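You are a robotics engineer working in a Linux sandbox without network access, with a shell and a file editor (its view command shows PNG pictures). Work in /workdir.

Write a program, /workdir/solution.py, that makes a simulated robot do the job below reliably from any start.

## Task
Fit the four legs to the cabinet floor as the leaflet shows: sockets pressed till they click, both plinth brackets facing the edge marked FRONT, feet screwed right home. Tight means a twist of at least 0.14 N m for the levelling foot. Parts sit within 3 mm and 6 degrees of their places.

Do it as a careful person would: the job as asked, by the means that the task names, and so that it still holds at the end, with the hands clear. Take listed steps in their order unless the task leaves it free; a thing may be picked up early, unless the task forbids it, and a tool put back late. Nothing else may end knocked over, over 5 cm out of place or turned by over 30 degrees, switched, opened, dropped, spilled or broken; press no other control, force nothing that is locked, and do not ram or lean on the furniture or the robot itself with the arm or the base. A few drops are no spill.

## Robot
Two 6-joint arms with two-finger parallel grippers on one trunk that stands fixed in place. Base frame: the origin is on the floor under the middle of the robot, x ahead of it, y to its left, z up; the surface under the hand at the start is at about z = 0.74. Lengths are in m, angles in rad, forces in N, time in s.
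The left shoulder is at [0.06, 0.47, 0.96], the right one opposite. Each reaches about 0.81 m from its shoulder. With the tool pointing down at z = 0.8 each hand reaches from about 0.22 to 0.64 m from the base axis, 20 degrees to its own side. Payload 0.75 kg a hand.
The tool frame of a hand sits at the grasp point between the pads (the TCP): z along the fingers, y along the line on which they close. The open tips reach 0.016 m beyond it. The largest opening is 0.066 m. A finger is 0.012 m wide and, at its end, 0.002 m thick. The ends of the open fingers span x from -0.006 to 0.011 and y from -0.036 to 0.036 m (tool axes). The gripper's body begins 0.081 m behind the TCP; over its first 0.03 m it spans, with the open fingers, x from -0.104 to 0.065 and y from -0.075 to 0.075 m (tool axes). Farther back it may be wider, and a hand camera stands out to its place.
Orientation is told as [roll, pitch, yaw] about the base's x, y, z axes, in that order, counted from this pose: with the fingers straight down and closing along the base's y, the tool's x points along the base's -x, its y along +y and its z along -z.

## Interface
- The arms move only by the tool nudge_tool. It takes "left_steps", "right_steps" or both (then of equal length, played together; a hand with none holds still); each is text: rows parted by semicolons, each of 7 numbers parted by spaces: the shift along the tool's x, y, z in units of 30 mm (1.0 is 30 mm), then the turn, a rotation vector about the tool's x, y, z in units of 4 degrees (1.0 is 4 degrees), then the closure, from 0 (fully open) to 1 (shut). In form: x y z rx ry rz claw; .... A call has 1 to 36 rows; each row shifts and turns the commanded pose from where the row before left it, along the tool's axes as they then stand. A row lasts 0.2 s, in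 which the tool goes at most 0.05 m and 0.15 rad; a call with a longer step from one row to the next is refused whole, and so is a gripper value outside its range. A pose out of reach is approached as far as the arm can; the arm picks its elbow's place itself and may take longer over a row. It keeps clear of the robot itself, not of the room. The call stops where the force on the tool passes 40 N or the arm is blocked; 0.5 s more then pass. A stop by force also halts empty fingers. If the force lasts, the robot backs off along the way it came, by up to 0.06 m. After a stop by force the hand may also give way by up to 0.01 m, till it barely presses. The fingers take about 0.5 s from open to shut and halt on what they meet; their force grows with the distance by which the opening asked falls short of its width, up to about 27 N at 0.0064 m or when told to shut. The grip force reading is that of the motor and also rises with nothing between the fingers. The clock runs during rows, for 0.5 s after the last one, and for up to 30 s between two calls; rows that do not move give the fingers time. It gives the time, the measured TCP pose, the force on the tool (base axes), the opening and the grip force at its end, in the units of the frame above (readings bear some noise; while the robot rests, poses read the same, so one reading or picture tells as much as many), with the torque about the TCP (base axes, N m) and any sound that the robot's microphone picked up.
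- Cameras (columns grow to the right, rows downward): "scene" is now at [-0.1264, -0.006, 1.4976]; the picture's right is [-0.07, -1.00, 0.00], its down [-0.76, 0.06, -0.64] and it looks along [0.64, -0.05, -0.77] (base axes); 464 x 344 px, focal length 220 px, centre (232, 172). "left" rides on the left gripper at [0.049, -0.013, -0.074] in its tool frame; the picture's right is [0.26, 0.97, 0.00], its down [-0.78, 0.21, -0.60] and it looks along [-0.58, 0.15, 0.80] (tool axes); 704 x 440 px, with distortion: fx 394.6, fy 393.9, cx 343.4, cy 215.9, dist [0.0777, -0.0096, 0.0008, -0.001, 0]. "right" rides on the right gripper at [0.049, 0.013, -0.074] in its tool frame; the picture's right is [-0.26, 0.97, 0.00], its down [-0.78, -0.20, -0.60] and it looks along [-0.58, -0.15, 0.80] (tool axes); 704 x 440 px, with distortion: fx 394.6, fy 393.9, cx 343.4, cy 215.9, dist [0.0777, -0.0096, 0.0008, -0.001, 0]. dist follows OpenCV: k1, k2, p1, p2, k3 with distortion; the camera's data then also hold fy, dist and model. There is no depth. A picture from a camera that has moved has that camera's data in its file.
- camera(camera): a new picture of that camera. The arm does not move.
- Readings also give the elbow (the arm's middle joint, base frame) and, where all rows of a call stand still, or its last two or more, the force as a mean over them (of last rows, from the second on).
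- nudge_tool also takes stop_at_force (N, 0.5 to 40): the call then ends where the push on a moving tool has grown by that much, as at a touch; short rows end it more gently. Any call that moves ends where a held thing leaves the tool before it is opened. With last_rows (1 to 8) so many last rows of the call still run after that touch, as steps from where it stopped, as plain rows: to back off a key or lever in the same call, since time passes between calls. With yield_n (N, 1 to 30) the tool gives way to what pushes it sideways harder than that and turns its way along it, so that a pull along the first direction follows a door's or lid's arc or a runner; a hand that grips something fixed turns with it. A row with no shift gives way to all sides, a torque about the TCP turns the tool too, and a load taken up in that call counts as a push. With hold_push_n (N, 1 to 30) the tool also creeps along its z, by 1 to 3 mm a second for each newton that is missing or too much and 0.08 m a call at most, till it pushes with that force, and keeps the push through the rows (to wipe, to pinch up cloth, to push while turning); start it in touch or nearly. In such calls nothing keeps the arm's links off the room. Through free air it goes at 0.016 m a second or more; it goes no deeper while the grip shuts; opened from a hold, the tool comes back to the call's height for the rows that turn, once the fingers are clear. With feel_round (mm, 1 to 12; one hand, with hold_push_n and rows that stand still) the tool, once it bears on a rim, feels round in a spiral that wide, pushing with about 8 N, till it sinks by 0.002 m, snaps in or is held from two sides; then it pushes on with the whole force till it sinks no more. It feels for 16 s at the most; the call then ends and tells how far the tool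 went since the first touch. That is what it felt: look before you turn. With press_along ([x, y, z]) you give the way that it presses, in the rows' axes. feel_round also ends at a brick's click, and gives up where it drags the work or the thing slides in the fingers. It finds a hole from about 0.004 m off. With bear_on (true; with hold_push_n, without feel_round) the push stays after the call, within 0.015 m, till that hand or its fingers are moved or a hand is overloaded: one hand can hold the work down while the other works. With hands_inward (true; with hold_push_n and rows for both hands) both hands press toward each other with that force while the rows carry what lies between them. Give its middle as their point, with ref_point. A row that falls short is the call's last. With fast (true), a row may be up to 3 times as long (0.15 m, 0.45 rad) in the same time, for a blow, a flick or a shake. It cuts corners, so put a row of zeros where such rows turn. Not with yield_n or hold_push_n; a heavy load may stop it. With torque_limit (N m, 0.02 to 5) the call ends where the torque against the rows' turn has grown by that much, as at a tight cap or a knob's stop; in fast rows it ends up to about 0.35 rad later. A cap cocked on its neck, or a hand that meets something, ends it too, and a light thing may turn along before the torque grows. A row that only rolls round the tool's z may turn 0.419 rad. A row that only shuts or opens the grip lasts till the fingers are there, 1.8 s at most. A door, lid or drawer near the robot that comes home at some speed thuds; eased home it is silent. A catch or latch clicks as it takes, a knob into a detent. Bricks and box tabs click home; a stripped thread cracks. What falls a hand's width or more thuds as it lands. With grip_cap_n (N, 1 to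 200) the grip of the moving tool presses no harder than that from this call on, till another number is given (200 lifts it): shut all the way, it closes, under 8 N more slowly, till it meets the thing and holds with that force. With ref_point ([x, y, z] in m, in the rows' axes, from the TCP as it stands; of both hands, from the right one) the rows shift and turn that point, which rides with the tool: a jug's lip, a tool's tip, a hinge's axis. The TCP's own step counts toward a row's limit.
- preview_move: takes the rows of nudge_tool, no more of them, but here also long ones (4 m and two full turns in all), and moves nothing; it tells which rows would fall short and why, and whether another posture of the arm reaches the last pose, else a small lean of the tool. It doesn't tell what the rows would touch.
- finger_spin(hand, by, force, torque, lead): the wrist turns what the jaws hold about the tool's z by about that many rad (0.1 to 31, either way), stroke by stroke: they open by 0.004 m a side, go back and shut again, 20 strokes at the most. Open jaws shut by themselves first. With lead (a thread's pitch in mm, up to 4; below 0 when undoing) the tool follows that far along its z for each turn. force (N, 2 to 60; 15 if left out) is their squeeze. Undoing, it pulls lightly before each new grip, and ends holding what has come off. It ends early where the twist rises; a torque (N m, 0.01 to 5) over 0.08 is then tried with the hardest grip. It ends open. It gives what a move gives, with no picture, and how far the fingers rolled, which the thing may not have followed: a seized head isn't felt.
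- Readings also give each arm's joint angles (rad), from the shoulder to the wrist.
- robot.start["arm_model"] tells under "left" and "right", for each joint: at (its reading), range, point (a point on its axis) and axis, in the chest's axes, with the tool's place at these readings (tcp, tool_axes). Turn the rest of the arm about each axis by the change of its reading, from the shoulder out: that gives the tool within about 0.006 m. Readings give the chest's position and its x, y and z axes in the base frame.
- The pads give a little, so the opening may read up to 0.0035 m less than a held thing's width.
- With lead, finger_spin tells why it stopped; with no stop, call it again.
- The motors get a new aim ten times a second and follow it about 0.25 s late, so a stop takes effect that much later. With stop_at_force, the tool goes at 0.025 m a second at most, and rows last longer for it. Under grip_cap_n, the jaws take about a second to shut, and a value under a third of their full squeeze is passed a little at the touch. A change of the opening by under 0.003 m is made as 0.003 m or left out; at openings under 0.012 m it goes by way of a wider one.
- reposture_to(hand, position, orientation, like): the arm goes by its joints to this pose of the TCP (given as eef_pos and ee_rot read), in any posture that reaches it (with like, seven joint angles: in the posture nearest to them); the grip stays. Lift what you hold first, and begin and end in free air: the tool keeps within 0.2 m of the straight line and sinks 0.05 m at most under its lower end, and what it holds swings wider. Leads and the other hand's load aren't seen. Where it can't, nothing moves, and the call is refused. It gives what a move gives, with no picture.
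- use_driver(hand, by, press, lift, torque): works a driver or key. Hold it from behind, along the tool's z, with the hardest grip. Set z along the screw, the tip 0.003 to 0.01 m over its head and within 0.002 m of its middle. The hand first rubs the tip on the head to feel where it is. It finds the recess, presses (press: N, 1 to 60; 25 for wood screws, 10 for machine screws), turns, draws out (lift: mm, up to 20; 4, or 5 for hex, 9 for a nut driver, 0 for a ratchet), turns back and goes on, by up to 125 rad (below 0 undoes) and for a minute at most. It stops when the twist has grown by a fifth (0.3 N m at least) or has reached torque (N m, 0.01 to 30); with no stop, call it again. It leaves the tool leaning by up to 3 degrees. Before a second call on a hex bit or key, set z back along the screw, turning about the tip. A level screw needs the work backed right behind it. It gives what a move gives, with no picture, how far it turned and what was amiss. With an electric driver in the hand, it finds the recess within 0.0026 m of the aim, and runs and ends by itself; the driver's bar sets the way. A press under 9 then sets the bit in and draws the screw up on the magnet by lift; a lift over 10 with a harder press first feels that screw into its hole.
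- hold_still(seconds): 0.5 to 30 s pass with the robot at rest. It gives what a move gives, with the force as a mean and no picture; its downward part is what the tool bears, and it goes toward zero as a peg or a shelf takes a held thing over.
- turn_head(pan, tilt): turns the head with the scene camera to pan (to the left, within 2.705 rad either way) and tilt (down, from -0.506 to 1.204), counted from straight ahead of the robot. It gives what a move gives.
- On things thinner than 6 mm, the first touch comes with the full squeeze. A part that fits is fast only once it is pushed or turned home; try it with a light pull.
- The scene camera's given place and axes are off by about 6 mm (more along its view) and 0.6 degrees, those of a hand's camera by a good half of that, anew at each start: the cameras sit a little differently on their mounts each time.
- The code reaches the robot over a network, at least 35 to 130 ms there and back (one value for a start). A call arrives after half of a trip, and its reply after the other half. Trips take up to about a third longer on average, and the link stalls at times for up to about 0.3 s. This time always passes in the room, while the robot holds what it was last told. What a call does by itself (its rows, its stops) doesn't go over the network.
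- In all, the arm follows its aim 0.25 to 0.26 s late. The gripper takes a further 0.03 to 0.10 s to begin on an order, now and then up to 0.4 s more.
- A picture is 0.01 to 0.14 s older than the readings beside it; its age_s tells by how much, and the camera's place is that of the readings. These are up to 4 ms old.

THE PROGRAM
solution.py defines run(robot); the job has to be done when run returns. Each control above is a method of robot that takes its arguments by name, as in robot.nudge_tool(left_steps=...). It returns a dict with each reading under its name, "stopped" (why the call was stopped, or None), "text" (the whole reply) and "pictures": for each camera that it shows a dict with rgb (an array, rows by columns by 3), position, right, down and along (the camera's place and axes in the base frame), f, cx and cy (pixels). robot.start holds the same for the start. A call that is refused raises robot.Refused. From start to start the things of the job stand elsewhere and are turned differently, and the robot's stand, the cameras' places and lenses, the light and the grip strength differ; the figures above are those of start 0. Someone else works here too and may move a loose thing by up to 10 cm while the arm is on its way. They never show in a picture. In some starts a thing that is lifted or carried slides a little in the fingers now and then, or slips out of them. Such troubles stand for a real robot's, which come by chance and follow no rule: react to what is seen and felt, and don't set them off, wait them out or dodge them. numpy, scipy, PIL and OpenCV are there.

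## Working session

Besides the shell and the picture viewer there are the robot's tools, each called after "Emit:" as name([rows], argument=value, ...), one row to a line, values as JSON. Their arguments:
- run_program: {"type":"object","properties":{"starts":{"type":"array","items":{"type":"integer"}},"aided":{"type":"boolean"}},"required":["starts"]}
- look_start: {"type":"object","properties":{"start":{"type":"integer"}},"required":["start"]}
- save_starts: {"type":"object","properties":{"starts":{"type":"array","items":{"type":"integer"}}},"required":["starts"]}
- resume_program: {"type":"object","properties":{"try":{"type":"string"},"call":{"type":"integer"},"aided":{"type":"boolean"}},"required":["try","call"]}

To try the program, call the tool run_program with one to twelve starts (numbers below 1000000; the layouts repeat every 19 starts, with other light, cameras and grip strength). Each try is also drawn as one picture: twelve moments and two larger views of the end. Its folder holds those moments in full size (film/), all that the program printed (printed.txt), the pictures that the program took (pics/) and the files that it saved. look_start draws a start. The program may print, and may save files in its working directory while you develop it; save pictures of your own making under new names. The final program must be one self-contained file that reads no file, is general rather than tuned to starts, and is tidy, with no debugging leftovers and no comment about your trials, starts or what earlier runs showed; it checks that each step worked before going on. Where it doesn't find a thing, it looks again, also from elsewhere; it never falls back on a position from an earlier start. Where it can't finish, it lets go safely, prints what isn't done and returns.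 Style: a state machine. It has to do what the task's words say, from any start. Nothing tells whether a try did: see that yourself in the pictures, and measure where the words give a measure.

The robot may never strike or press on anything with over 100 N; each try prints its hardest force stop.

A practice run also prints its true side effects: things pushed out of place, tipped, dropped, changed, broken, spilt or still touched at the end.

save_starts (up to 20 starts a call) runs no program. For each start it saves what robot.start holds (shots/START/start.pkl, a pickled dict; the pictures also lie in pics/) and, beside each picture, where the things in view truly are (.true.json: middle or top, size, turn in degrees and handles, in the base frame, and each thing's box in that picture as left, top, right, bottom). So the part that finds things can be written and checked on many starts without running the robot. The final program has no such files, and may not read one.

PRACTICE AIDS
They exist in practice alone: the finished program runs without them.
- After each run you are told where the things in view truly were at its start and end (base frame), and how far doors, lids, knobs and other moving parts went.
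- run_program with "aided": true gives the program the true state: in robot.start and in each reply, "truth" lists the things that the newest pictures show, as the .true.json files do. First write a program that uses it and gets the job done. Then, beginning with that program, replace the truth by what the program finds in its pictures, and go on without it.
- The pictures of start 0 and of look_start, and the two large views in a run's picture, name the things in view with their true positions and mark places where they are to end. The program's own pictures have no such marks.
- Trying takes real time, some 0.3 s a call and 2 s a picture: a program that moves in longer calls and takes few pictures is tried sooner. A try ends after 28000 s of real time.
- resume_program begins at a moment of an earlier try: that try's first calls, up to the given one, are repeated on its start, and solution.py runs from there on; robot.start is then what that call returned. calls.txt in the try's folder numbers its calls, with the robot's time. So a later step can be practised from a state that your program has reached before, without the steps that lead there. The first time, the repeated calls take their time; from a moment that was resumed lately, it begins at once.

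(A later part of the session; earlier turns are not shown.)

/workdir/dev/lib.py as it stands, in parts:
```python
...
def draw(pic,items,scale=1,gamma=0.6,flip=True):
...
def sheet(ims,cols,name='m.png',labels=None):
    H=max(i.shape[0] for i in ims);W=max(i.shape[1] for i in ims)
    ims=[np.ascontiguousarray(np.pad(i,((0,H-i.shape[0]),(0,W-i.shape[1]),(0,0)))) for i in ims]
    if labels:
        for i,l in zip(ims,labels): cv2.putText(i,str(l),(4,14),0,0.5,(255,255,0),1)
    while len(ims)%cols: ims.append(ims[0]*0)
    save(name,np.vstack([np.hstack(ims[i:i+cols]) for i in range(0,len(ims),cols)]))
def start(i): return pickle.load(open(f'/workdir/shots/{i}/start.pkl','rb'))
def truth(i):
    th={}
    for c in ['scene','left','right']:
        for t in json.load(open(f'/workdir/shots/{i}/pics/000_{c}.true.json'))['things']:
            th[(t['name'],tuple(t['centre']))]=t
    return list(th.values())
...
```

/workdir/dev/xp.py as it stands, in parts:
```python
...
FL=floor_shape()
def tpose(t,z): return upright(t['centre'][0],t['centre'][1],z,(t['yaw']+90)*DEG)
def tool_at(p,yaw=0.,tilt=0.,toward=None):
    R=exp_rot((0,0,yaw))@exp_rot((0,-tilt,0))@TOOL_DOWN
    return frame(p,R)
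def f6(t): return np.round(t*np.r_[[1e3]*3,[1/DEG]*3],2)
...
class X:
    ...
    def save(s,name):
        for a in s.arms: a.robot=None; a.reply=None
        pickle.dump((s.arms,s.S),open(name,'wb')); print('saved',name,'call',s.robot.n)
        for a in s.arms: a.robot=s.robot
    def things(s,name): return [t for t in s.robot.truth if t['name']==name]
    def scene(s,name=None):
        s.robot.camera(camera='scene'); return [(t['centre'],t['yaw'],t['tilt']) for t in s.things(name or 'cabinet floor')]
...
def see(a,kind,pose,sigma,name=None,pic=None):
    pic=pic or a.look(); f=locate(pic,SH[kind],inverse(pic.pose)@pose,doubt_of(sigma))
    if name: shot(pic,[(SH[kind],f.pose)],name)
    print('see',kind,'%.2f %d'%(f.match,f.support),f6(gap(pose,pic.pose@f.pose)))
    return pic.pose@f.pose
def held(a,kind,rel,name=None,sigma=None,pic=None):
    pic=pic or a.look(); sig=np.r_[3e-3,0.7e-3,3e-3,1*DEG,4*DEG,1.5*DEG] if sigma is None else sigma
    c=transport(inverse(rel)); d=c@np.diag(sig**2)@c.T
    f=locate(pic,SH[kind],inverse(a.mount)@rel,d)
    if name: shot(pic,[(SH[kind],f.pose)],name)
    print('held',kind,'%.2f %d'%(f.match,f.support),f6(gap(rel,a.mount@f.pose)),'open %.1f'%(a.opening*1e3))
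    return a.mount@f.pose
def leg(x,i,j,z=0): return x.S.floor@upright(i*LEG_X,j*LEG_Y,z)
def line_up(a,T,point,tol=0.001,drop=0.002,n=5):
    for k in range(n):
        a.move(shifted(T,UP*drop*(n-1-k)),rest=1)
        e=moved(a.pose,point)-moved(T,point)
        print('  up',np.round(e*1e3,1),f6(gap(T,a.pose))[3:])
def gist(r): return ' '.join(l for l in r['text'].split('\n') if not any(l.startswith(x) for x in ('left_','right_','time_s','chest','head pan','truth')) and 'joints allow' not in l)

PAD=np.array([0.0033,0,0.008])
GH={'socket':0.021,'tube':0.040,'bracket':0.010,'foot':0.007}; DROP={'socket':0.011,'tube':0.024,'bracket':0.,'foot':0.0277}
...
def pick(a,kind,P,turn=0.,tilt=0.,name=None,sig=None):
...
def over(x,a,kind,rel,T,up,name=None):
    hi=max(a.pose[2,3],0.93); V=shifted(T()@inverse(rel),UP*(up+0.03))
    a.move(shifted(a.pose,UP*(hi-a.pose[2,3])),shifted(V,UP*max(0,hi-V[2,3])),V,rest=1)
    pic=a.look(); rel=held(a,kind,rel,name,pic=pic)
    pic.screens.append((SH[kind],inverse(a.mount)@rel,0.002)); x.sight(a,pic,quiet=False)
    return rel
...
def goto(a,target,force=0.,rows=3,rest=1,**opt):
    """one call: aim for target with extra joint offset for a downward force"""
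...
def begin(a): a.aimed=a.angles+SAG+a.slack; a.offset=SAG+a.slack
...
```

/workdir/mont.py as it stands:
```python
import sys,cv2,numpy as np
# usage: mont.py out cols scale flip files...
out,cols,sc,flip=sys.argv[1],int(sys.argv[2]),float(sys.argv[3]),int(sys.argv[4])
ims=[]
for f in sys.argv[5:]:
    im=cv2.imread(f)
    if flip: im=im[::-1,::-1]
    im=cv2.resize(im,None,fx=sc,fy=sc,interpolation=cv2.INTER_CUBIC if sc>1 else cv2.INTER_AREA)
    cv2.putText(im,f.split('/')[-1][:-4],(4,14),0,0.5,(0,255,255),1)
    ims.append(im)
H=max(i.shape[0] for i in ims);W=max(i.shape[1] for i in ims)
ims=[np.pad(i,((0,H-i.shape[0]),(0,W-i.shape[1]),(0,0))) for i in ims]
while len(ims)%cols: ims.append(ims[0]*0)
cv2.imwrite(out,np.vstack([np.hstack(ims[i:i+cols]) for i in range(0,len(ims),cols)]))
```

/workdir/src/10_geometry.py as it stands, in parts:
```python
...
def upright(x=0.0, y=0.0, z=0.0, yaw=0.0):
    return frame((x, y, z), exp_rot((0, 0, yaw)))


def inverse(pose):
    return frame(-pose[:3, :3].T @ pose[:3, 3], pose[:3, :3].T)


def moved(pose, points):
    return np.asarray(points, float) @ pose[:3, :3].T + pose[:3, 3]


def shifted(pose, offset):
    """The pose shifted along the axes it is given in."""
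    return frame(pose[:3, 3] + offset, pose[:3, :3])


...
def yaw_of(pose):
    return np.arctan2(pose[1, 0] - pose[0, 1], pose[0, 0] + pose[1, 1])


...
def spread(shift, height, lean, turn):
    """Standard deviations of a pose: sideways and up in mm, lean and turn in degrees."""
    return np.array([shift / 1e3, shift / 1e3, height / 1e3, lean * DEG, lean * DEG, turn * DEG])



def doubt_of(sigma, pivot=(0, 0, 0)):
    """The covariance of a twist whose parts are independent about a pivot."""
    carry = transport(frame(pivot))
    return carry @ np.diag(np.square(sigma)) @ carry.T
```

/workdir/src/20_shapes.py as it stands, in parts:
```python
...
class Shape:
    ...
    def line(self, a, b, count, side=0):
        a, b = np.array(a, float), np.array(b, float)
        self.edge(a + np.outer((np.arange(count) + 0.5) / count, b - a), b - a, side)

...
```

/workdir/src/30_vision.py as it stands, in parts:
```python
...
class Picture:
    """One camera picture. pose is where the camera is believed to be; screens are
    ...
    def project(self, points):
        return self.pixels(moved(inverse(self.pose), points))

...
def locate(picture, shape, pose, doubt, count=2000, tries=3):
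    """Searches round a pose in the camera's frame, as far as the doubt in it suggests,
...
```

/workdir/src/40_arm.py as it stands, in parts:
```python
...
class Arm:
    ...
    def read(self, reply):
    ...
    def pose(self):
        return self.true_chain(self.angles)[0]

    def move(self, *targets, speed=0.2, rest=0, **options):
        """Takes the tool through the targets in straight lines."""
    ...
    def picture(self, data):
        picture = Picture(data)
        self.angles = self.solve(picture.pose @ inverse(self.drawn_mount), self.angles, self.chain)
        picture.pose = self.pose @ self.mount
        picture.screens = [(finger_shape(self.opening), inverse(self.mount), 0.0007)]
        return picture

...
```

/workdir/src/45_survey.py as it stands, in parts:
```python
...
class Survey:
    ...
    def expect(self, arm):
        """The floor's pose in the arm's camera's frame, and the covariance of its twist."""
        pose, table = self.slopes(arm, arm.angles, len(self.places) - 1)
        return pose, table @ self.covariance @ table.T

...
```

Emit:
resume_program(try="016_start1", call=116, aided=true)

```text
start 1: the program ran to its end; ended at 230 s after 47 calls; force stops 0; side effects: none; picture: runs/018_start1/film.png
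truly, at the start (base frame, m): cabinet floor middle [0.549, 0.004, 0.749], turned -100.0 degrees; leg tube middle [0.469, -0.301, 0.788], turned -86.0 degrees; leg tube middle [0.543, -0.296, 0.788], turned -86.0 degrees; leg tube middle [0.618, -0.291, 0.788], turned -86.0 degrees; leg tube middle [0.693, -0.286, 0.788], turned -86.0 degrees; plinth bracket middle [0.669, 0.277, 0.748], turned -74.0 degrees; plinth bracket middle [0.694, 0.387, 0.748], turned -105.0 degrees; leg socket middle [0.454, 0.256, 0.76], turned -88.0 degrees; levelling foot middle [0.474, -0.385, 0.767], turned -86.0 degrees; leg socket middle [0.403, 0.38, 0.76], turned -98.0 degrees; levelling foot middle [0.549, -0.38, 0.767], turned -86.0 degrees; leg socket middle [0.567, 0.277, 0.76], turned -96.0 degrees; levelling foot middle [0.624, -0.375, 0.767], turned -86.0 degrees; leg socket middle [0.549, 0.399, 0.76], turned -107.0 degrees; levelling foot middle [0.699, -0.37, 0.767], turned -86.0 degrees; leg rack middle [0.584, -0.336, 0.754], turned -86.0 degrees
truly, at the end (base frame, m): cabinet floor middle [0.434, 0.009, 0.749], turned -93.0 degrees; leg tube middle [0.342, -0.122, 0.806], turned -93.0 degrees; leg tube middle [0.543, -0.296, 0.788], turned -86.0 degrees; leg tube middle [0.618, -0.291, 0.788], turned -86.0 degrees; leg tube middle [0.693, -0.286, 0.788], turned -86.0 degrees; plinth bracket middle [0.333, -0.122, 0.806], turned -94.0 degrees; plinth bracket middle [0.694, 0.387, 0.748], turned -105.0 degrees; leg socket middle [0.356, 0.148, 0.768], turned -93.0 degrees; levelling foot middle [0.474, -0.385, 0.767], turned -86.0 degrees; leg socket middle [0.403, 0.38, 0.76], turned -98.0 degrees; levelling foot middle [0.549, -0.38, 0.767], turned -86.0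 degrees; leg socket middle [0.342, -0.122, 0.767], turned -93.0 degrees; levelling foot middle [0.624, -0.375, 0.767], turned -86.0 degrees; leg socket middle [0.549, 0.399, 0.76], turned -107.0 degrees; levelling foot middle [0.699, -0.37, 0.767], turned -86.0 degrees; leg rack middle [0.584, -0.336, 0.754], turned -86.0 degrees
sight right 0.80 213 [ 6.54 -2.91 -0.33 -0.01 -0.04 -0.11]
[array([ 0.5485, -0.0031, -0.1765]), array([ 0.4281, -0.0019, -0.0573]), array([ 0.4338,  0.0026, -0.0589])]
see bracket 0.85 154 [ 2.35 -1.92 -0.05 -0.42  0.24 -0.45]
  at [ 0.38 -0.59 -1.52  0.11  0.08 -0.  ]
  grip 0.0409 29.6
held bracket 0.69 102 [ 0.49 -0.33  1.47 -0.37 -2.11 -1.12] open 40.9
held bracket 0.64 98 [-0.06 -0.03 -0.21 -0.12 -0.23  3.2 ] open 40.6
sight left 0.93  60 [ 0.78  0.2   0.48  0.14  0.18 -0.25]
  over [ -7.63  -1.36 -13.78   0.99  -0.68  -0.14] stretch 0.88
  down stopped in row 6 (left hand): the force on the tool changed by as much as was asked; the commanded pose now lies on the row's line, as far along as the tool got [-0.97  1.23  0.2   0.13 -0.09 -0.06] [-0.5  2.   1. ]
[([0.373, 0.008, 0.766], -72.0, 0), ([0.694, 0.387, 0.748], -105.0, 0)]
see bracket 0.84 153 [-1.15 -0.81 -0.44 -0.16 -0.62  0.99]
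  at [-1.    0.91 -2.87  0.04 -0.22 -0.13]
  grip 0.0396 30.4
held bracket 0.73 104 [ 1.22  0.71  0.42 -0.39 -1.36  0.81] open 39.6
saved s5.pkl call 27
held bracket 0.67 102 [-0.22  0.16 -0.14  0.87  1.43 -0.37] open 39.6
sight right 0.99  78 [-0.97 -0.12 -0.12 -0.05 -0.01  0.07]
  up [-0.7  1.3  4.6] [ 0.03 -0.19  0.35]
  up [-0.1 -0.3  3.9] [0.02 0.04 0.35]
  up [0.3 0.1 0.8] [-0.04  0.05 -0.28]
   h47 [ 1.37  1.6  49.8   0.65 -0.39  0.31] [0.5 1.9 7.5] 
   h39 [ 0.73  0.37 38.71  0.16 -0.07  0.26] [0.6 0.8 1.6] 
   h31 [ 0.54  0.31 30.17  0.06 -0.05  0.33] [ 0.2  1.6 -0.2] 
   h23 [ 0.83  0.46 22.1   0.18 -0.06  0.34] [0.4 0.9 1.5] 
   h15 [ 0.75  0.55 15.14  0.18 -0.11  0.35] [0.2 0.3 1.8] 
   h7 [ 0.74  0.35  7.28  0.19 -0.05  0.36] [ 0.4 -0.5  1.1] 
   h0 [ 1.03  0.77 -0.17  0.2  -0.04  0.37] [1.2 1.  2. ] 
   f5 [ 1.04  0.47 -0.77  0.2  -0.04  0.37] [ 0.2  0.6 10.5] 
   f10 [ 1.    0.44 -0.85  0.09  0.08  0.31] [-0.5  1.1 14.3] 
   off [ 1.04  0.53 -0.66  0.08 -0.04  0.32] [1.3 2.  7.3] 
held bracket 0.48 74 [ 0.29  0.2  -1.93  0.52  0.07 -0.53] open 39.6
  leave 
[([0.333, -0.122, 0.806], -94.0, 0), ([0.694, 0.387, 0.748], -105.0, 0)] [([0.434, 0.009, 0.749], -93.0, 0)]
saved s6.pkl call 47
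```

```bash
cd /workdir; d=$(ls -d runs/* | tail -1); head -14 $d/printed.txt; python mont.py tmp/m.png 3 0.8 0 $d/{a,ha,b,c,d,pd}.png
```

```text
sight right 0.80 213 [ 6.54 -2.91 -0.33 -0.01 -0.04 -0.11]
[array([ 0.5485, -0.0031, -0.1765]), array([ 0.4281, -0.0019, -0.0573]), array([ 0.4338,  0.0026, -0.0589])]
see bracket 0.85 154 [ 2.35 -1.92 -0.05 -0.42  0.24 -0.45]
  at [ 0.38 -0.59 -1.52  0.11  0.08 -0.  ]
  grip 0.0409 29.6
held bracket 0.69 102 [ 0.49 -0.33  1.47 -0.37 -2.11 -1.12] open 40.9
held bracket 0.64 98 [-0.06 -0.03 -0.21 -0.12 -0.23  3.2 ] open 40.6
sight left 0.93  60 [ 0.78  0.2   0.48  0.14  0.18 -0.25]
  over [ -7.63  -1.36 -13.78   0.99  -0.68  -0.14] stretch 0.88
  down stopped in row 6 (left hand): the force on the tool changed by as much as was asked; the commanded pose now lies on the row's line, as far along as the tool got [-0.97  1.23  0.2   0.13 -0.09 -0.06] [-0.5  2.   1. ]
[([0.373, 0.008, 0.766], -72.0, 0), ([0.694, 0.387, 0.748], -105.0, 0)]
see bracket 0.84 153 [-1.15 -0.81 -0.44 -0.16 -0.62  0.99]
  at [-1.    0.91 -2.87  0.04 -0.22 -0.13]
  grip 0.0396 30.4
```

View /workdir/tmp/m.png

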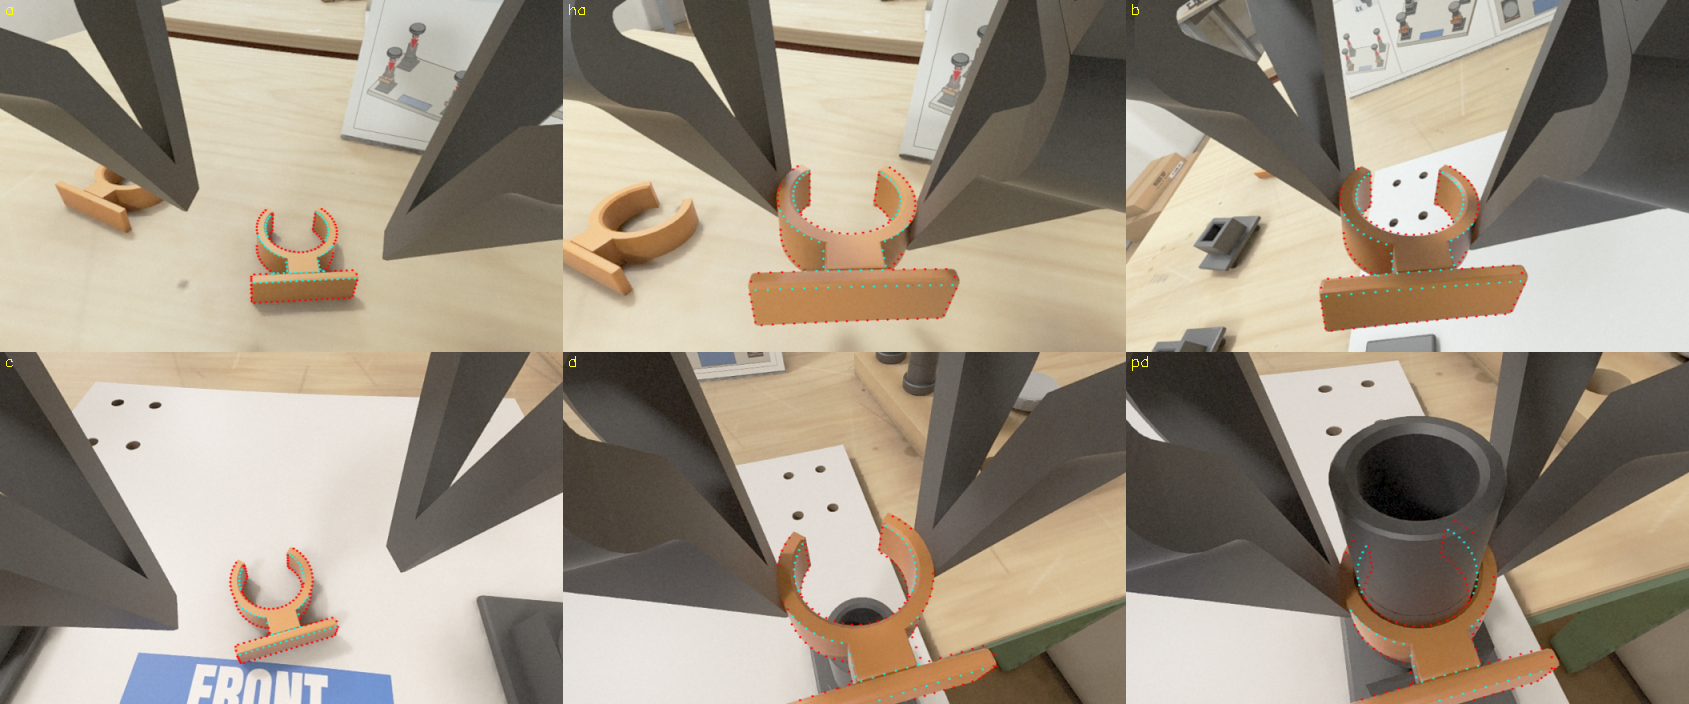

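```bash
cd /workdir; cat > solution.py <<'EOF'
import sys; sys.path.insert(0,'/workdir/dev')
from xp import *
import xp
def run(robot):
    x=X(robot,'/workdir/runs/018_start1/s6.pkl'); L,R=x.arms; a=R
    xp.PAD[0]=0; xp.GH['foot']=0.006
    P=upright(0.474,-0.391,0.774,0)
    rel=pick(R,'foot',P,0,0,'a.png',spread(6,1,0.5,0.1))
    print(rel)
    T=lambda:leg(x,-1,-1,0.030+TUBE_TOP); lead=STEM_LENGTH
    rel=over(x,a,'foot',rel,T,lead,'b.png'); G=T()@inverse(rel)
    line_up(a,shifted(G,UP*(lead+0.003)),rel[:3,3],n=3,drop=0.003); begin(a)
    show=lambda tag,r: print('  ',tag,f6(gap(T(),a.pose@rel)),a.force,r['right_ft_torque'],gist(r)[:260])
    for h in np.arange(lead-0.003,-0.002,-0.005):
        show('h%.0f'%(h*1e3),goto(a,shifted(G,UP*h),rows=1))
        if a.force[2]>7: break
    rel=held(a,'foot',rel,'c.png')
    show('off',goto(a,shifted(G,UP*(gap(T(),a.pose@rel)[2]-0.003)),rows=1))
    print(x.scene('levelling foot')[0]); np.save('rel.npy',rel); x.save('s7.pkl')
    for k in range(3):
        r=a.read(x.robot.finger_spin(hand='right',by=6.28,force=15,torque=0.2,lead=3)); show('spin',r); print([k for k in r if not k.startswith(('left','right'))],r['time_s'],a.opening,a.angles[5])
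        print([t for t in x.scene('levelling foot') if t[0][2]>0.8],x.scene())
    x.save('s8.pkl')
EOF
```

```text
(no output)
```

Emit:
resume_program(try="018_start1", call=163, aided=true)

```text
start 1: the program ran to its end; ended at 337 s after 30 calls; force stops 0; side effects: none; picture: runs/019_start1/film.png
truly, at the start (base frame, m): cabinet floor middle [0.549, 0.004, 0.749], turned -100.0 degrees; leg tube middle [0.469, -0.301, 0.788], turned -86.0 degrees; leg tube middle [0.543, -0.296, 0.788], turned -86.0 degrees; leg tube middle [0.618, -0.291, 0.788], turned -86.0 degrees; leg tube middle [0.693, -0.286, 0.788], turned -86.0 degrees; plinth bracket middle [0.669, 0.277, 0.748], turned -74.0 degrees; plinth bracket middle [0.694, 0.387, 0.748], turned -105.0 degrees; leg socket middle [0.454, 0.256, 0.76], turned -88.0 degrees; levelling foot middle [0.474, -0.385, 0.767], turned -86.0 degrees; leg socket middle [0.403, 0.38, 0.76], turned -98.0 degrees; levelling foot middle [0.549, -0.38, 0.767], turned -86.0 degrees; leg socket middle [0.567, 0.277, 0.76], turned -96.0 degrees; levelling foot middle [0.624, -0.375, 0.767], turned -86.0 degrees; leg socket middle [0.549, 0.399, 0.76], turned -107.0 degrees; levelling foot middle [0.699, -0.37, 0.767], turned -86.0 degrees; leg rack middle [0.584, -0.336, 0.754], turned -86.0 degrees
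truly, at the end (base frame, m): cabinet floor middle [0.434, 0.009, 0.749], turned -93.0 degrees; leg tube middle [0.342, -0.122, 0.806], turned -94.0 degrees; leg tube middle [0.543, -0.296, 0.788], turned -86.0 degrees; leg tube middle [0.618, -0.291, 0.788], turned -86.0 degrees; plinth bracket middle [0.333, -0.121, 0.806], turned -98.0 degrees; plinth bracket middle [0.694, 0.387, 0.748], turned -105.0 degrees; leg socket middle [0.355, 0.148, 0.768], turned -93.0 degrees; levelling foot middle [0.342, -0.122, 0.845], turned -75.0 degrees; leg socket middle [0.403, 0.38, 0.76], turned -98.0 degrees; levelling foot middle [0.549, -0.38, 0.767], turned -86.0 degrees; leg socket middle [0.342, -0.122, 0.767], turned -93.0 degrees; leg socket middle [0.549, 0.399, 0.76], turned -107.0 degrees; leg rack middle [0.583, -0.336, 0.754], turned -86.0 degrees
see foot 0.76 106 [-4.49 -0.61  3.06 -0.   -0.26  0.  ]
  at [ 0.05 -0.76  0.69  0.33  0.29 -0.23]
  grip 0.0515 30.1
held foot 0.71 104 [ 1.42 -0.75 -1.27 -0.31 -0.06 -0.01] open 51.5
[[-1.     -0.0042  0.006  -0.0015]
 [-0.0042  1.     -0.0003  0.0001]
 [-0.006  -0.0003 -1.      0.0146]
 [ 0.      0.      0.      1.    ]]
held foot 0.71 106 [-0.03  0.    0.02  0.03 -0.    0.  ] open 51.5
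sight right 0.99  40 [-0.49  0.41 -0.03 -0.02  0.03  0.05]
  up [3.4 1.2 7.5] [ 0.04 -0.46  0.28]
  up [0.8 1.  4.3] [-0.11 -0.01  0.33]
  up [-0.6 -0.9  0.3] [-0.    0.06  0.32]
   h25 [ 0.36  0.02 26.12  0.11  0.01  0.2 ] [-0.8  0.8  0.1] [-0.06, 0.05, -0.01] 
   h20 [ 0.16 -0.1  21.15  0.11  0.01  0.21] [0.1 0.6 1.8] [-0.02, 0.03, -0.06] 
   h15 [ 0.68  0.22 16.48  0.11 -0.1   0.22] [0.3 0.8 0.7] [-0.04, 0.02, -0.04] 
   h10 [ 0.09  0.08 11.9   0.11 -0.1   0.23] [ 0.2 -0.2  2.5] [-0.03, -0.01, -0.03] 
   h5 [ 0.4   0.32 11.59  0.22 -0.22  0.17] [-0.2 -0.9 13.6] [-0.44, 0.24, -0.09] 
held foot 0.71 105 [-0.01  0.01  0.01  0.05  0.16 -0.  ] open 51.5
   off [ 0.49  0.34 11.71  0.27 -0.06  0.29] [-1.1  0.1  7.4] [-0.02, -0.06, -0.04] 
([0.342, -0.123, 0.854], -89.0, 1)
saved s7.pkl call 21
   spin [ 5.16  3.53 11.2   0.4   0.93  3.24] [0.9 1.1 0.8] [-0.05, -0.04, 0.07] fingers rolled: 6.283 strokes: 4
['stopped', 'text', 'time_s', 'chest position', 'chest axes', 'head pan, tilt', 'fingers rolled', 'strokes', 'truth', 'pictures'] 279.7 0.0657 0.9190986067452317
[([0.342, -0.122, 0.851], -84.0, 0)] [([0.434, 0.009, 0.749], -93.0, 0)]
   spin [ 2.14  1.65  6.34 -0.07  1.14  4.8 ] [-0.2 -0.6 -0.7] [0.01, 0.02, 0.02] fingers rolled: 6.283 strokes: 4
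['stopped', 'text', 'time_s', 'chest position', 'chest axes', 'head pan, tilt', 'fingers rolled', 'strokes', 'truth', 'pictures'] 307.8 0.066 0.8968556395042092
[([0.342, -0.122, 0.848], -80.0, 0)] [([0.434, 0.009, 0.749], -93.0, 0)]
   spin [ 2.34  2.22  5.74 -0.04  1.06  6.75] [-2.  -2.6  0.1] [0.0, 0.02, 0.0] fingers rolled: 6.283 strokes: 4
['stopped', 'text', 'time_s', 'chest position', 'chest axes', 'head pan, tilt', 'fingers rolled', 'strokes', 'truth', 'pictures'] 336.5 0.066 0.8641069597586246
[([0.342, -0.122, 0.845], -75.0, 0)] [([0.434, 0.009, 0.749], -93.0, 0)]
saved s8.pkl call 30
```

```bash
cd /workdir; d=$(ls -d runs/* | tail -1); head -14 $d/printed.txt; grep finger_spin $d/trace.txt | cut -c1-60; python mont.py tmp/m.png 2 0.8 0 $d/{a,ha,b,c}.png
```

```text
see foot 0.76 106 [-4.49 -0.61  3.06 -0.   -0.26  0.  ]
  at [ 0.05 -0.76  0.69  0.33  0.29 -0.23]
  grip 0.0515 30.1
held foot 0.71 104 [ 1.42 -0.75 -1.27 -0.31 -0.06 -0.01] open 51.5
[[-1.     -0.0042  0.006  -0.0015]
 [-0.0042  1.     -0.0003  0.0001]
 [-0.006  -0.0003 -1.      0.0146]
 [ 0.      0.      0.      1.    ]]
held foot 0.71 106 [-0.03  0.    0.02  0.03 -0.    0.  ] open 51.5
sight right 0.99  40 [-0.49  0.41 -0.03 -0.02  0.03  0.05]
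  up [3.4 1.2 7.5] [ 0.04 -0.46  0.28]
  up [0.8 1.  4.3] [-0.11 -0.01  0.33]
  up [-0.6 -0.9  0.3] [-0.    0.06  0.32]
   h25 [ 0.36  0.02 26.12  0.11  0.01  0.2 ] [-0.8  0.8  0.1] [-0.06, 0.05, -0.01] 
22 42.6s finger_spin {'hand': 'right', 'by': 6.28, 'force': 
25 40.7s finger_spin {'hand': 'right', 'by': 6.28, 'force': 
28 40.0s finger_spin {'hand': 'right', 'by': 6.28, 'force': 
```

View /workdir/tmp/m.png

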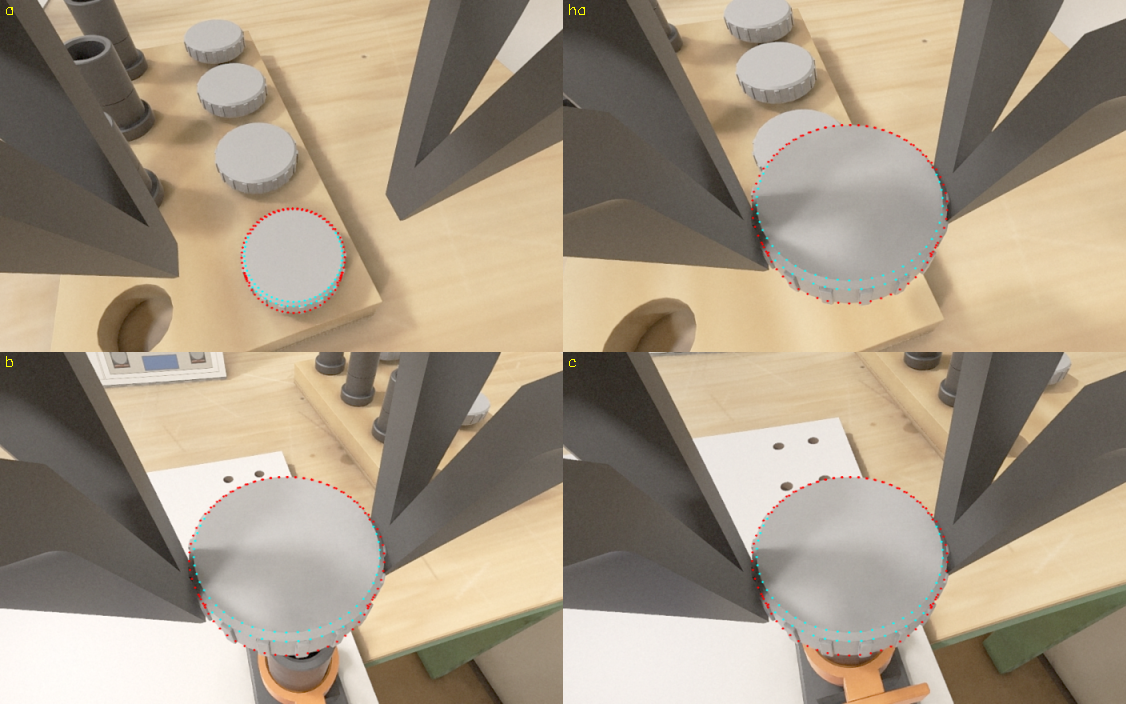

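```bash
cd /workdir; cat > solution.py <<'EOF'
import sys; sys.path.insert(0,'/workdir/dev')
from xp import *
import xp
def run(robot):
    x=X(robot,'/workdir/runs/019_start1/s8.pkl'); L,R=x.arms; a=R; rel=np.load('/workdir/runs/019_start1/rel.npy'); a.claw=0
    T=lambda:leg(x,-1,-1,0.030+TUBE_TOP)
    show=lambda tag,r: print('  ',tag,f6(gap(T(),a.pose@rel)),a.force,r['right_ft_torque'],gist(r)[:360],r['stopped'])
    for k in range(3):
        r=a.read(x.robot.finger_spin(hand='right',by=[9,2,2][k],force=15,torque=[0.2,0.2,0.35][k],lead=3)); show('spin',r); print(r['time_s'],a.opening,a.angles[5])
        print([t for t in x.scene('levelling foot') if t[0][2]>0.8],x.scene(),x.scene('plinth bracket')[0],x.scene('leg tube')[0])
    print([t for t in x.things('levelling foot') if t['centre'][2]>0.8])
    a.move(shifted(a.pose,(-0.04,0,0.05)),rest=1)
    see(a,'foot',T(),spread(2,3,0.5,0.1),'a.png')
    a.move(tool_at(T()[:3,3]+(-0.10,0,0.02),0,20*DEG),rest=1)
    see(a,'foot',T(),spread(2,3,0.5,0.1),'b.png')
    see(a,'bracket',leg(x,-1,-1,0.04),spread(1,1,0.5,6),'c.png')
    x.save('s9.pkl')
EOF
```

```text
(no output)
```

Emit:
resume_program(try="019_start1", call=191, aided=true)

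```text
start 1: the program ran to its end; ended at 414 s after 20 calls; force stops 0; side effects: none; picture: runs/020_start1/film.png
truly, at the start (base frame, m): cabinet floor middle [0.549, 0.004, 0.749], turned -100.0 degrees; leg tube middle [0.469, -0.301, 0.788], turned -86.0 degrees; leg tube middle [0.543, -0.296, 0.788], turned -86.0 degrees; leg tube middle [0.618, -0.291, 0.788], turned -86.0 degrees; leg tube middle [0.693, -0.286, 0.788], turned -86.0 degrees; plinth bracket middle [0.669, 0.277, 0.748], turned -74.0 degrees; plinth bracket middle [0.694, 0.387, 0.748], turned -105.0 degrees; leg socket middle [0.454, 0.256, 0.76], turned -88.0 degrees; levelling foot middle [0.474, -0.385, 0.767], turned -86.0 degrees; leg socket middle [0.403, 0.38, 0.76], turned -98.0 degrees; levelling foot middle [0.549, -0.38, 0.767], turned -86.0 degrees; leg socket middle [0.567, 0.277, 0.76], turned -96.0 degrees; levelling foot middle [0.624, -0.375, 0.767], turned -86.0 degrees; leg socket middle [0.549, 0.399, 0.76], turned -107.0 degrees; levelling foot middle [0.699, -0.37, 0.767], turned -86.0 degrees; leg rack middle [0.584, -0.336, 0.754], turned -86.0 degrees
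truly, at the end (base frame, m): cabinet floor middle [0.434, 0.009, 0.749], turned -93.0 degrees; leg tube middle [0.342, -0.122, 0.806], turned -93.0 degrees; leg tube middle [0.543, -0.296, 0.788], turned -86.0 degrees; leg tube middle [0.618, -0.291, 0.788], turned -86.0 degrees; leg tube middle [0.693, -0.286, 0.788], turned -86.0 degrees; plinth bracket middle [0.334, -0.121, 0.806], turned -94.0 degrees; plinth bracket middle [0.694, 0.387, 0.748], turned -105.0 degrees; leg socket middle [0.356, 0.148, 0.768], turned -93.0 degrees; levelling foot middle [0.342, -0.122, 0.842], turned -87.0 degrees; leg socket middle [0.403, 0.38, 0.76], turned -98.0 degrees; levelling foot middle [0.549, -0.38, 0.767], turned -86.0 degrees; leg socket middle [0.342, -0.122, 0.767], turned -93.0 degrees; levelling foot middle [0.624, -0.375, 0.767], turned -86.0 degrees; leg socket middle [0.549, 0.399, 0.76], turned -107.0 degrees; levelling foot middle [0.698, -0.37, 0.767], turned -86.0 degrees; leg rack middle [0.583, -0.336, 0.754], turned -86.0 degrees
   spin [ 3.88  3.89  4.24 -1.17  0.76 33.97] [-0.7 -0.5 -0.2] [0.03, 0.02, -0.03] fingers rolled: 6.528 strokes: 5 stopped: the twist at the wrist rose to the torque asked for the twist at the wrist rose to the torque asked for
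386.1 0.0657 0.409662326706821
[([0.342, -0.122, 0.842], -86.0, 0)] [([0.434, 0.009, 0.749], -93.0, 0)] ([0.334, -0.121, 0.806], -94.0, 0) ([0.342, -0.122, 0.806], -93.0, 0)
   spin [ 3.11  4.01  4.44 -1.22  0.7  24.86] [ 0.8  1.1 -0.4] [-0.03, 0.02, -0.05] fingers rolled: 0.017 strokes: 2 stopped: the twist at the wrist rose to the torque asked for the twist at the wrist rose to the torque asked for
398.5 0.0657 0.569873507199582
[([0.342, -0.122, 0.842], -87.0, 0)] [([0.434, 0.009, 0.749], -93.0, 0)] ([0.333, -0.121, 0.806], -94.0, 0) ([0.342, -0.122, 0.806], -93.0, 0)
   spin [ 2.15  2.45  4.6  -2.05  0.58 13.4 ] [-0.4 -0.5 -0.3] [-0.03, -0.02, -0.05] fingers rolled: 0.209 strokes: 2 stopped: the twist at the wrist rose to the torque asked for the twist at the wrist rose to the torque asked for
410.8 0.0653 0.7778853420519575
[([0.342, -0.122, 0.842], -87.0, 0)] [([0.434, 0.009, 0.749], -93.0, 0)] ([0.334, -0.121, 0.806], -94.0, 0) ([0.342, -0.122, 0.806], -93.0, 0)
[{'name': 'levelling foot', 'centre': [0.342, -0.122, 0.842], 'size': [0.053, 0.053, 0.042], 'yaw': -87.0, 'tilt': 0, 'foot_top_z': [0.821, 0.863]}]
see foot 0.81 117 [-2.04 -0.09  2.22  0.06  0.33 -0.  ]
see foot 0.71 126 [-2.1   0.13 -0.19  0.15 -0.26  0.  ]
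see bracket 0.66 104 [ 2.01  0.21 -0.68  0.15 -0.26 -1.57]
saved s9.pkl call 20
```

```bash
cd /workdir; d=$(ls -d runs/* | tail -1); grep finger_spin $d/trace.txt | cut -c1-60; python mont.py tmp/m.png 3 0.8 0 $d/{a,b,c}.png
```

```text
1 48.5s finger_spin {'hand': 'right', 'by': 9, 'force': 15, 
6 15.9s finger_spin {'hand': 'right', 'by': 2, 'force': 15, 
11 17.1s finger_spin {'hand': 'right', 'by': 2, 'force': 15,
```

View /workdir/tmp/m.png

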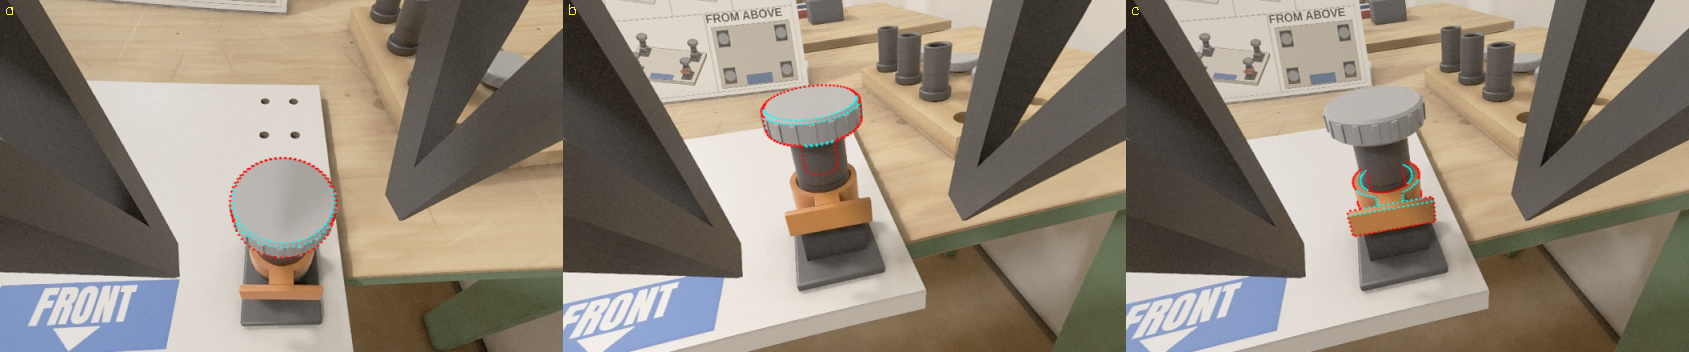

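```bash
cd /workdir; ls runs/016_start1/pics | head -30 | tr '\n' ' '; cat >> dev/lib.py <<'EOF'
def load_pic(path):
    d=json.load(open(path[:-4]+'.json')); d['rgb']=cv2.imread(path)[...,::-1]; return d
EOF
cat > tmp/a.py <<'EOF'
import sys,glob; sys.path.insert(0,'/workdir/dev')
from xp import *
arms,S=pickle.load(open('runs/015_start1/s3.pkl','rb'))
ims=[]
for f in sorted(glob.glob('runs/015_start1/pics/*t.png'))[-2:]+sorted(glob.glob('runs/016_start1/pics/*t.png'))[:7]:
    a=arms[0] if 'left' in f else arms[1]
    d=load_pic(f); pic=a.picture(d); p,c=S.expect(a)
    fit=locate(pic,FL,p,c+doubt_of(spread(5,0.2,0.05,1)),count=3000)
    W=pic.pose@fit.pose; print(f,'%.2f %d'%(fit.match,fit.support),W[:3,3],yaw_of(W)/DEG)
    ims.append(cv2.resize(draw(pic,[(FL,fit.pose)]),None,fx=.8,fy=.8))
sheet(ims,3)
EOF
python tmp/a.py
```

```text
119_right.json 119_right.png 123_right.json 123_right.png 130_right.json 130_right.png 132_right.json 132_right.png 140_right.json 140_right.png 143_scene.json 143_scene.png 145_right.json 145_right.png 151_right.json 151_right.png 154_right.json 154_right.png 160_scene.json 160_scene.png 162_left.json 162_left.png 168_left.json 168_left.png 171_left.json 171_left.png 178_left.json 178_left.png 181_scene.json 181_scene.png runs/015_start1/pics/116_left.png 0.72 110 [ 0.4284 -0.0023  0.7577] -3.3291789032339887
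runs/015_start1/pics/117_right.png 0.79 106 [ 0.4276 -0.0024  0.758 ] -3.3076030296410384
runs/016_start1/pics/119_right.png 0.72 112 [0.4335 0.0027 0.758 ] -3.330107173753147
runs/016_start1/pics/123_right.png 0.90 16 [0.4328 0.0017 0.758 ] -3.142666330988188
runs/016_start1/pics/130_right.png 0.00 0 [ 0.4282 -0.0024  0.7578] -3.3558257549721024
runs/016_start1/pics/132_right.png 0.47 61 [0.4331 0.0028 0.7579] -3.3597705624571983
runs/016_start1/pics/140_right.png 0.66 89 [0.4332 0.0029 0.7578] -3.358380319980681
runs/016_start1/pics/145_right.png 1.00 10 [0.4329 0.0015 0.7579] -3.0664896086596856
runs/016_start1/pics/151_right.png 0.00 0 [ 0.4282 -0.0024  0.7578] -3.355825754972102
```

View /workdir/tmp/m.png

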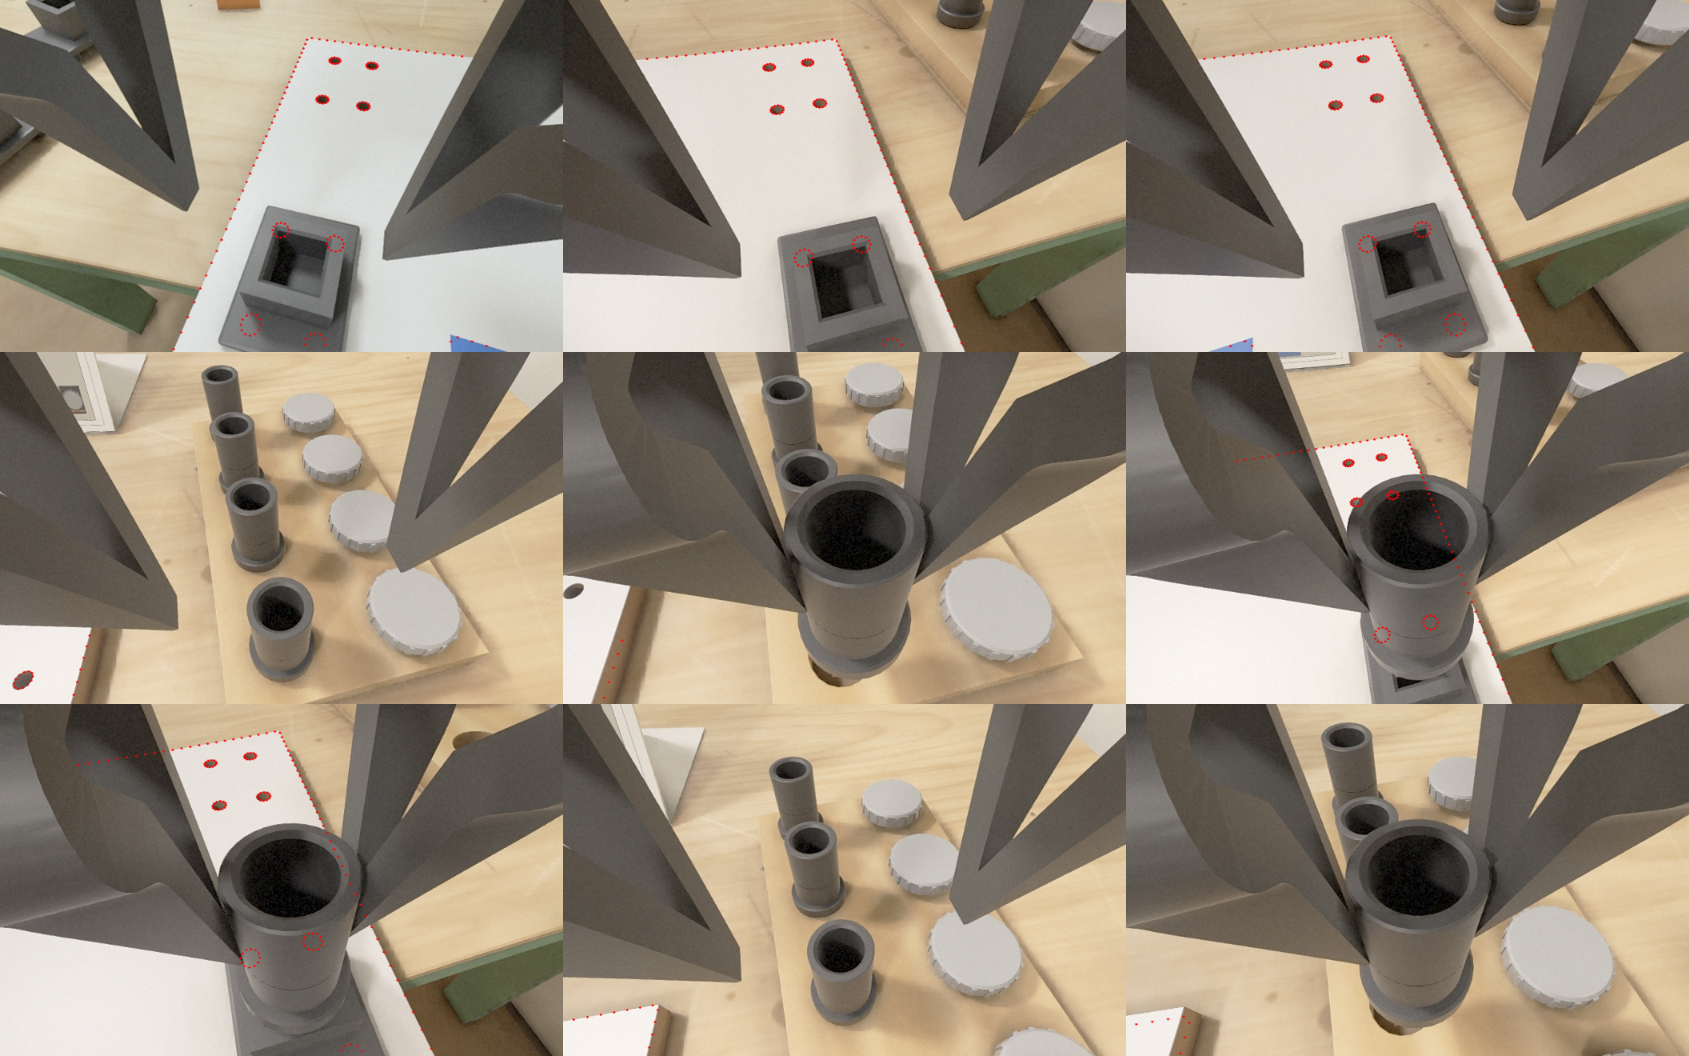

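```bash
cd /workdir; cat > tmp/a.py <<'EOF'
import sys,glob; sys.path.insert(0,'/workdir/dev')
from xp import *
ims=[]
for i in (0,1,3,7,8,9,10,12,15,16,17,18):
    pic=Picture(start(i)['pictures']['scene'])
    xs=np.arange(1.05,0.15,-0.002); ys=np.arange(0.55,-0.55,-0.002)
    P=np.stack([*np.meshgrid(xs,ys,indexing='ij'),np.full((len(xs),len(ys)),0.74)],-1)
    im=cv2.remap(pic.rgb,pic.project(P).astype(np.float32),None,cv2.INTER_CUBIC).clip(0,255).astype(np.uint8)
    px=lambda x,y:(int((0.55-y)/0.002),int((1.05-x)/0.002))
    for g in np.arange(0.2,1.05,0.1): cv2.line(im,px(g,0.55),px(g,0.5),(0,255,0)); cv2.putText(im,'%.1f'%g,px(g,0.5),0,0.35,(0,255,0))
    for g in np.arange(-0.4,0.45,0.1): cv2.line(im,px(0.15,g),px(0.19,g),(0,255,0))
    for t in truth(i):
        cv2.circle(im,px(*t['centre'][:2]),4,(255,0,0),1)
        if t['name']=='cabinet floor':
            W=tpose(t,0.74); cv2.polylines(im,[np.int32([px(*moved(W,(a*.14,b*.182,0))[:2]) for a,b in((1,1),(1,-1),(-1,-1),(-1,1))])],True,(255,0,0))
    ims.append(cv2.resize(im,None,fx=0.85,fy=0.85))
sheet(ims,4,labels=(0,1,3,7,8,9,10,12,15,16,17,18))
EOF
python tmp/a.py
```

```text
(no output)
```

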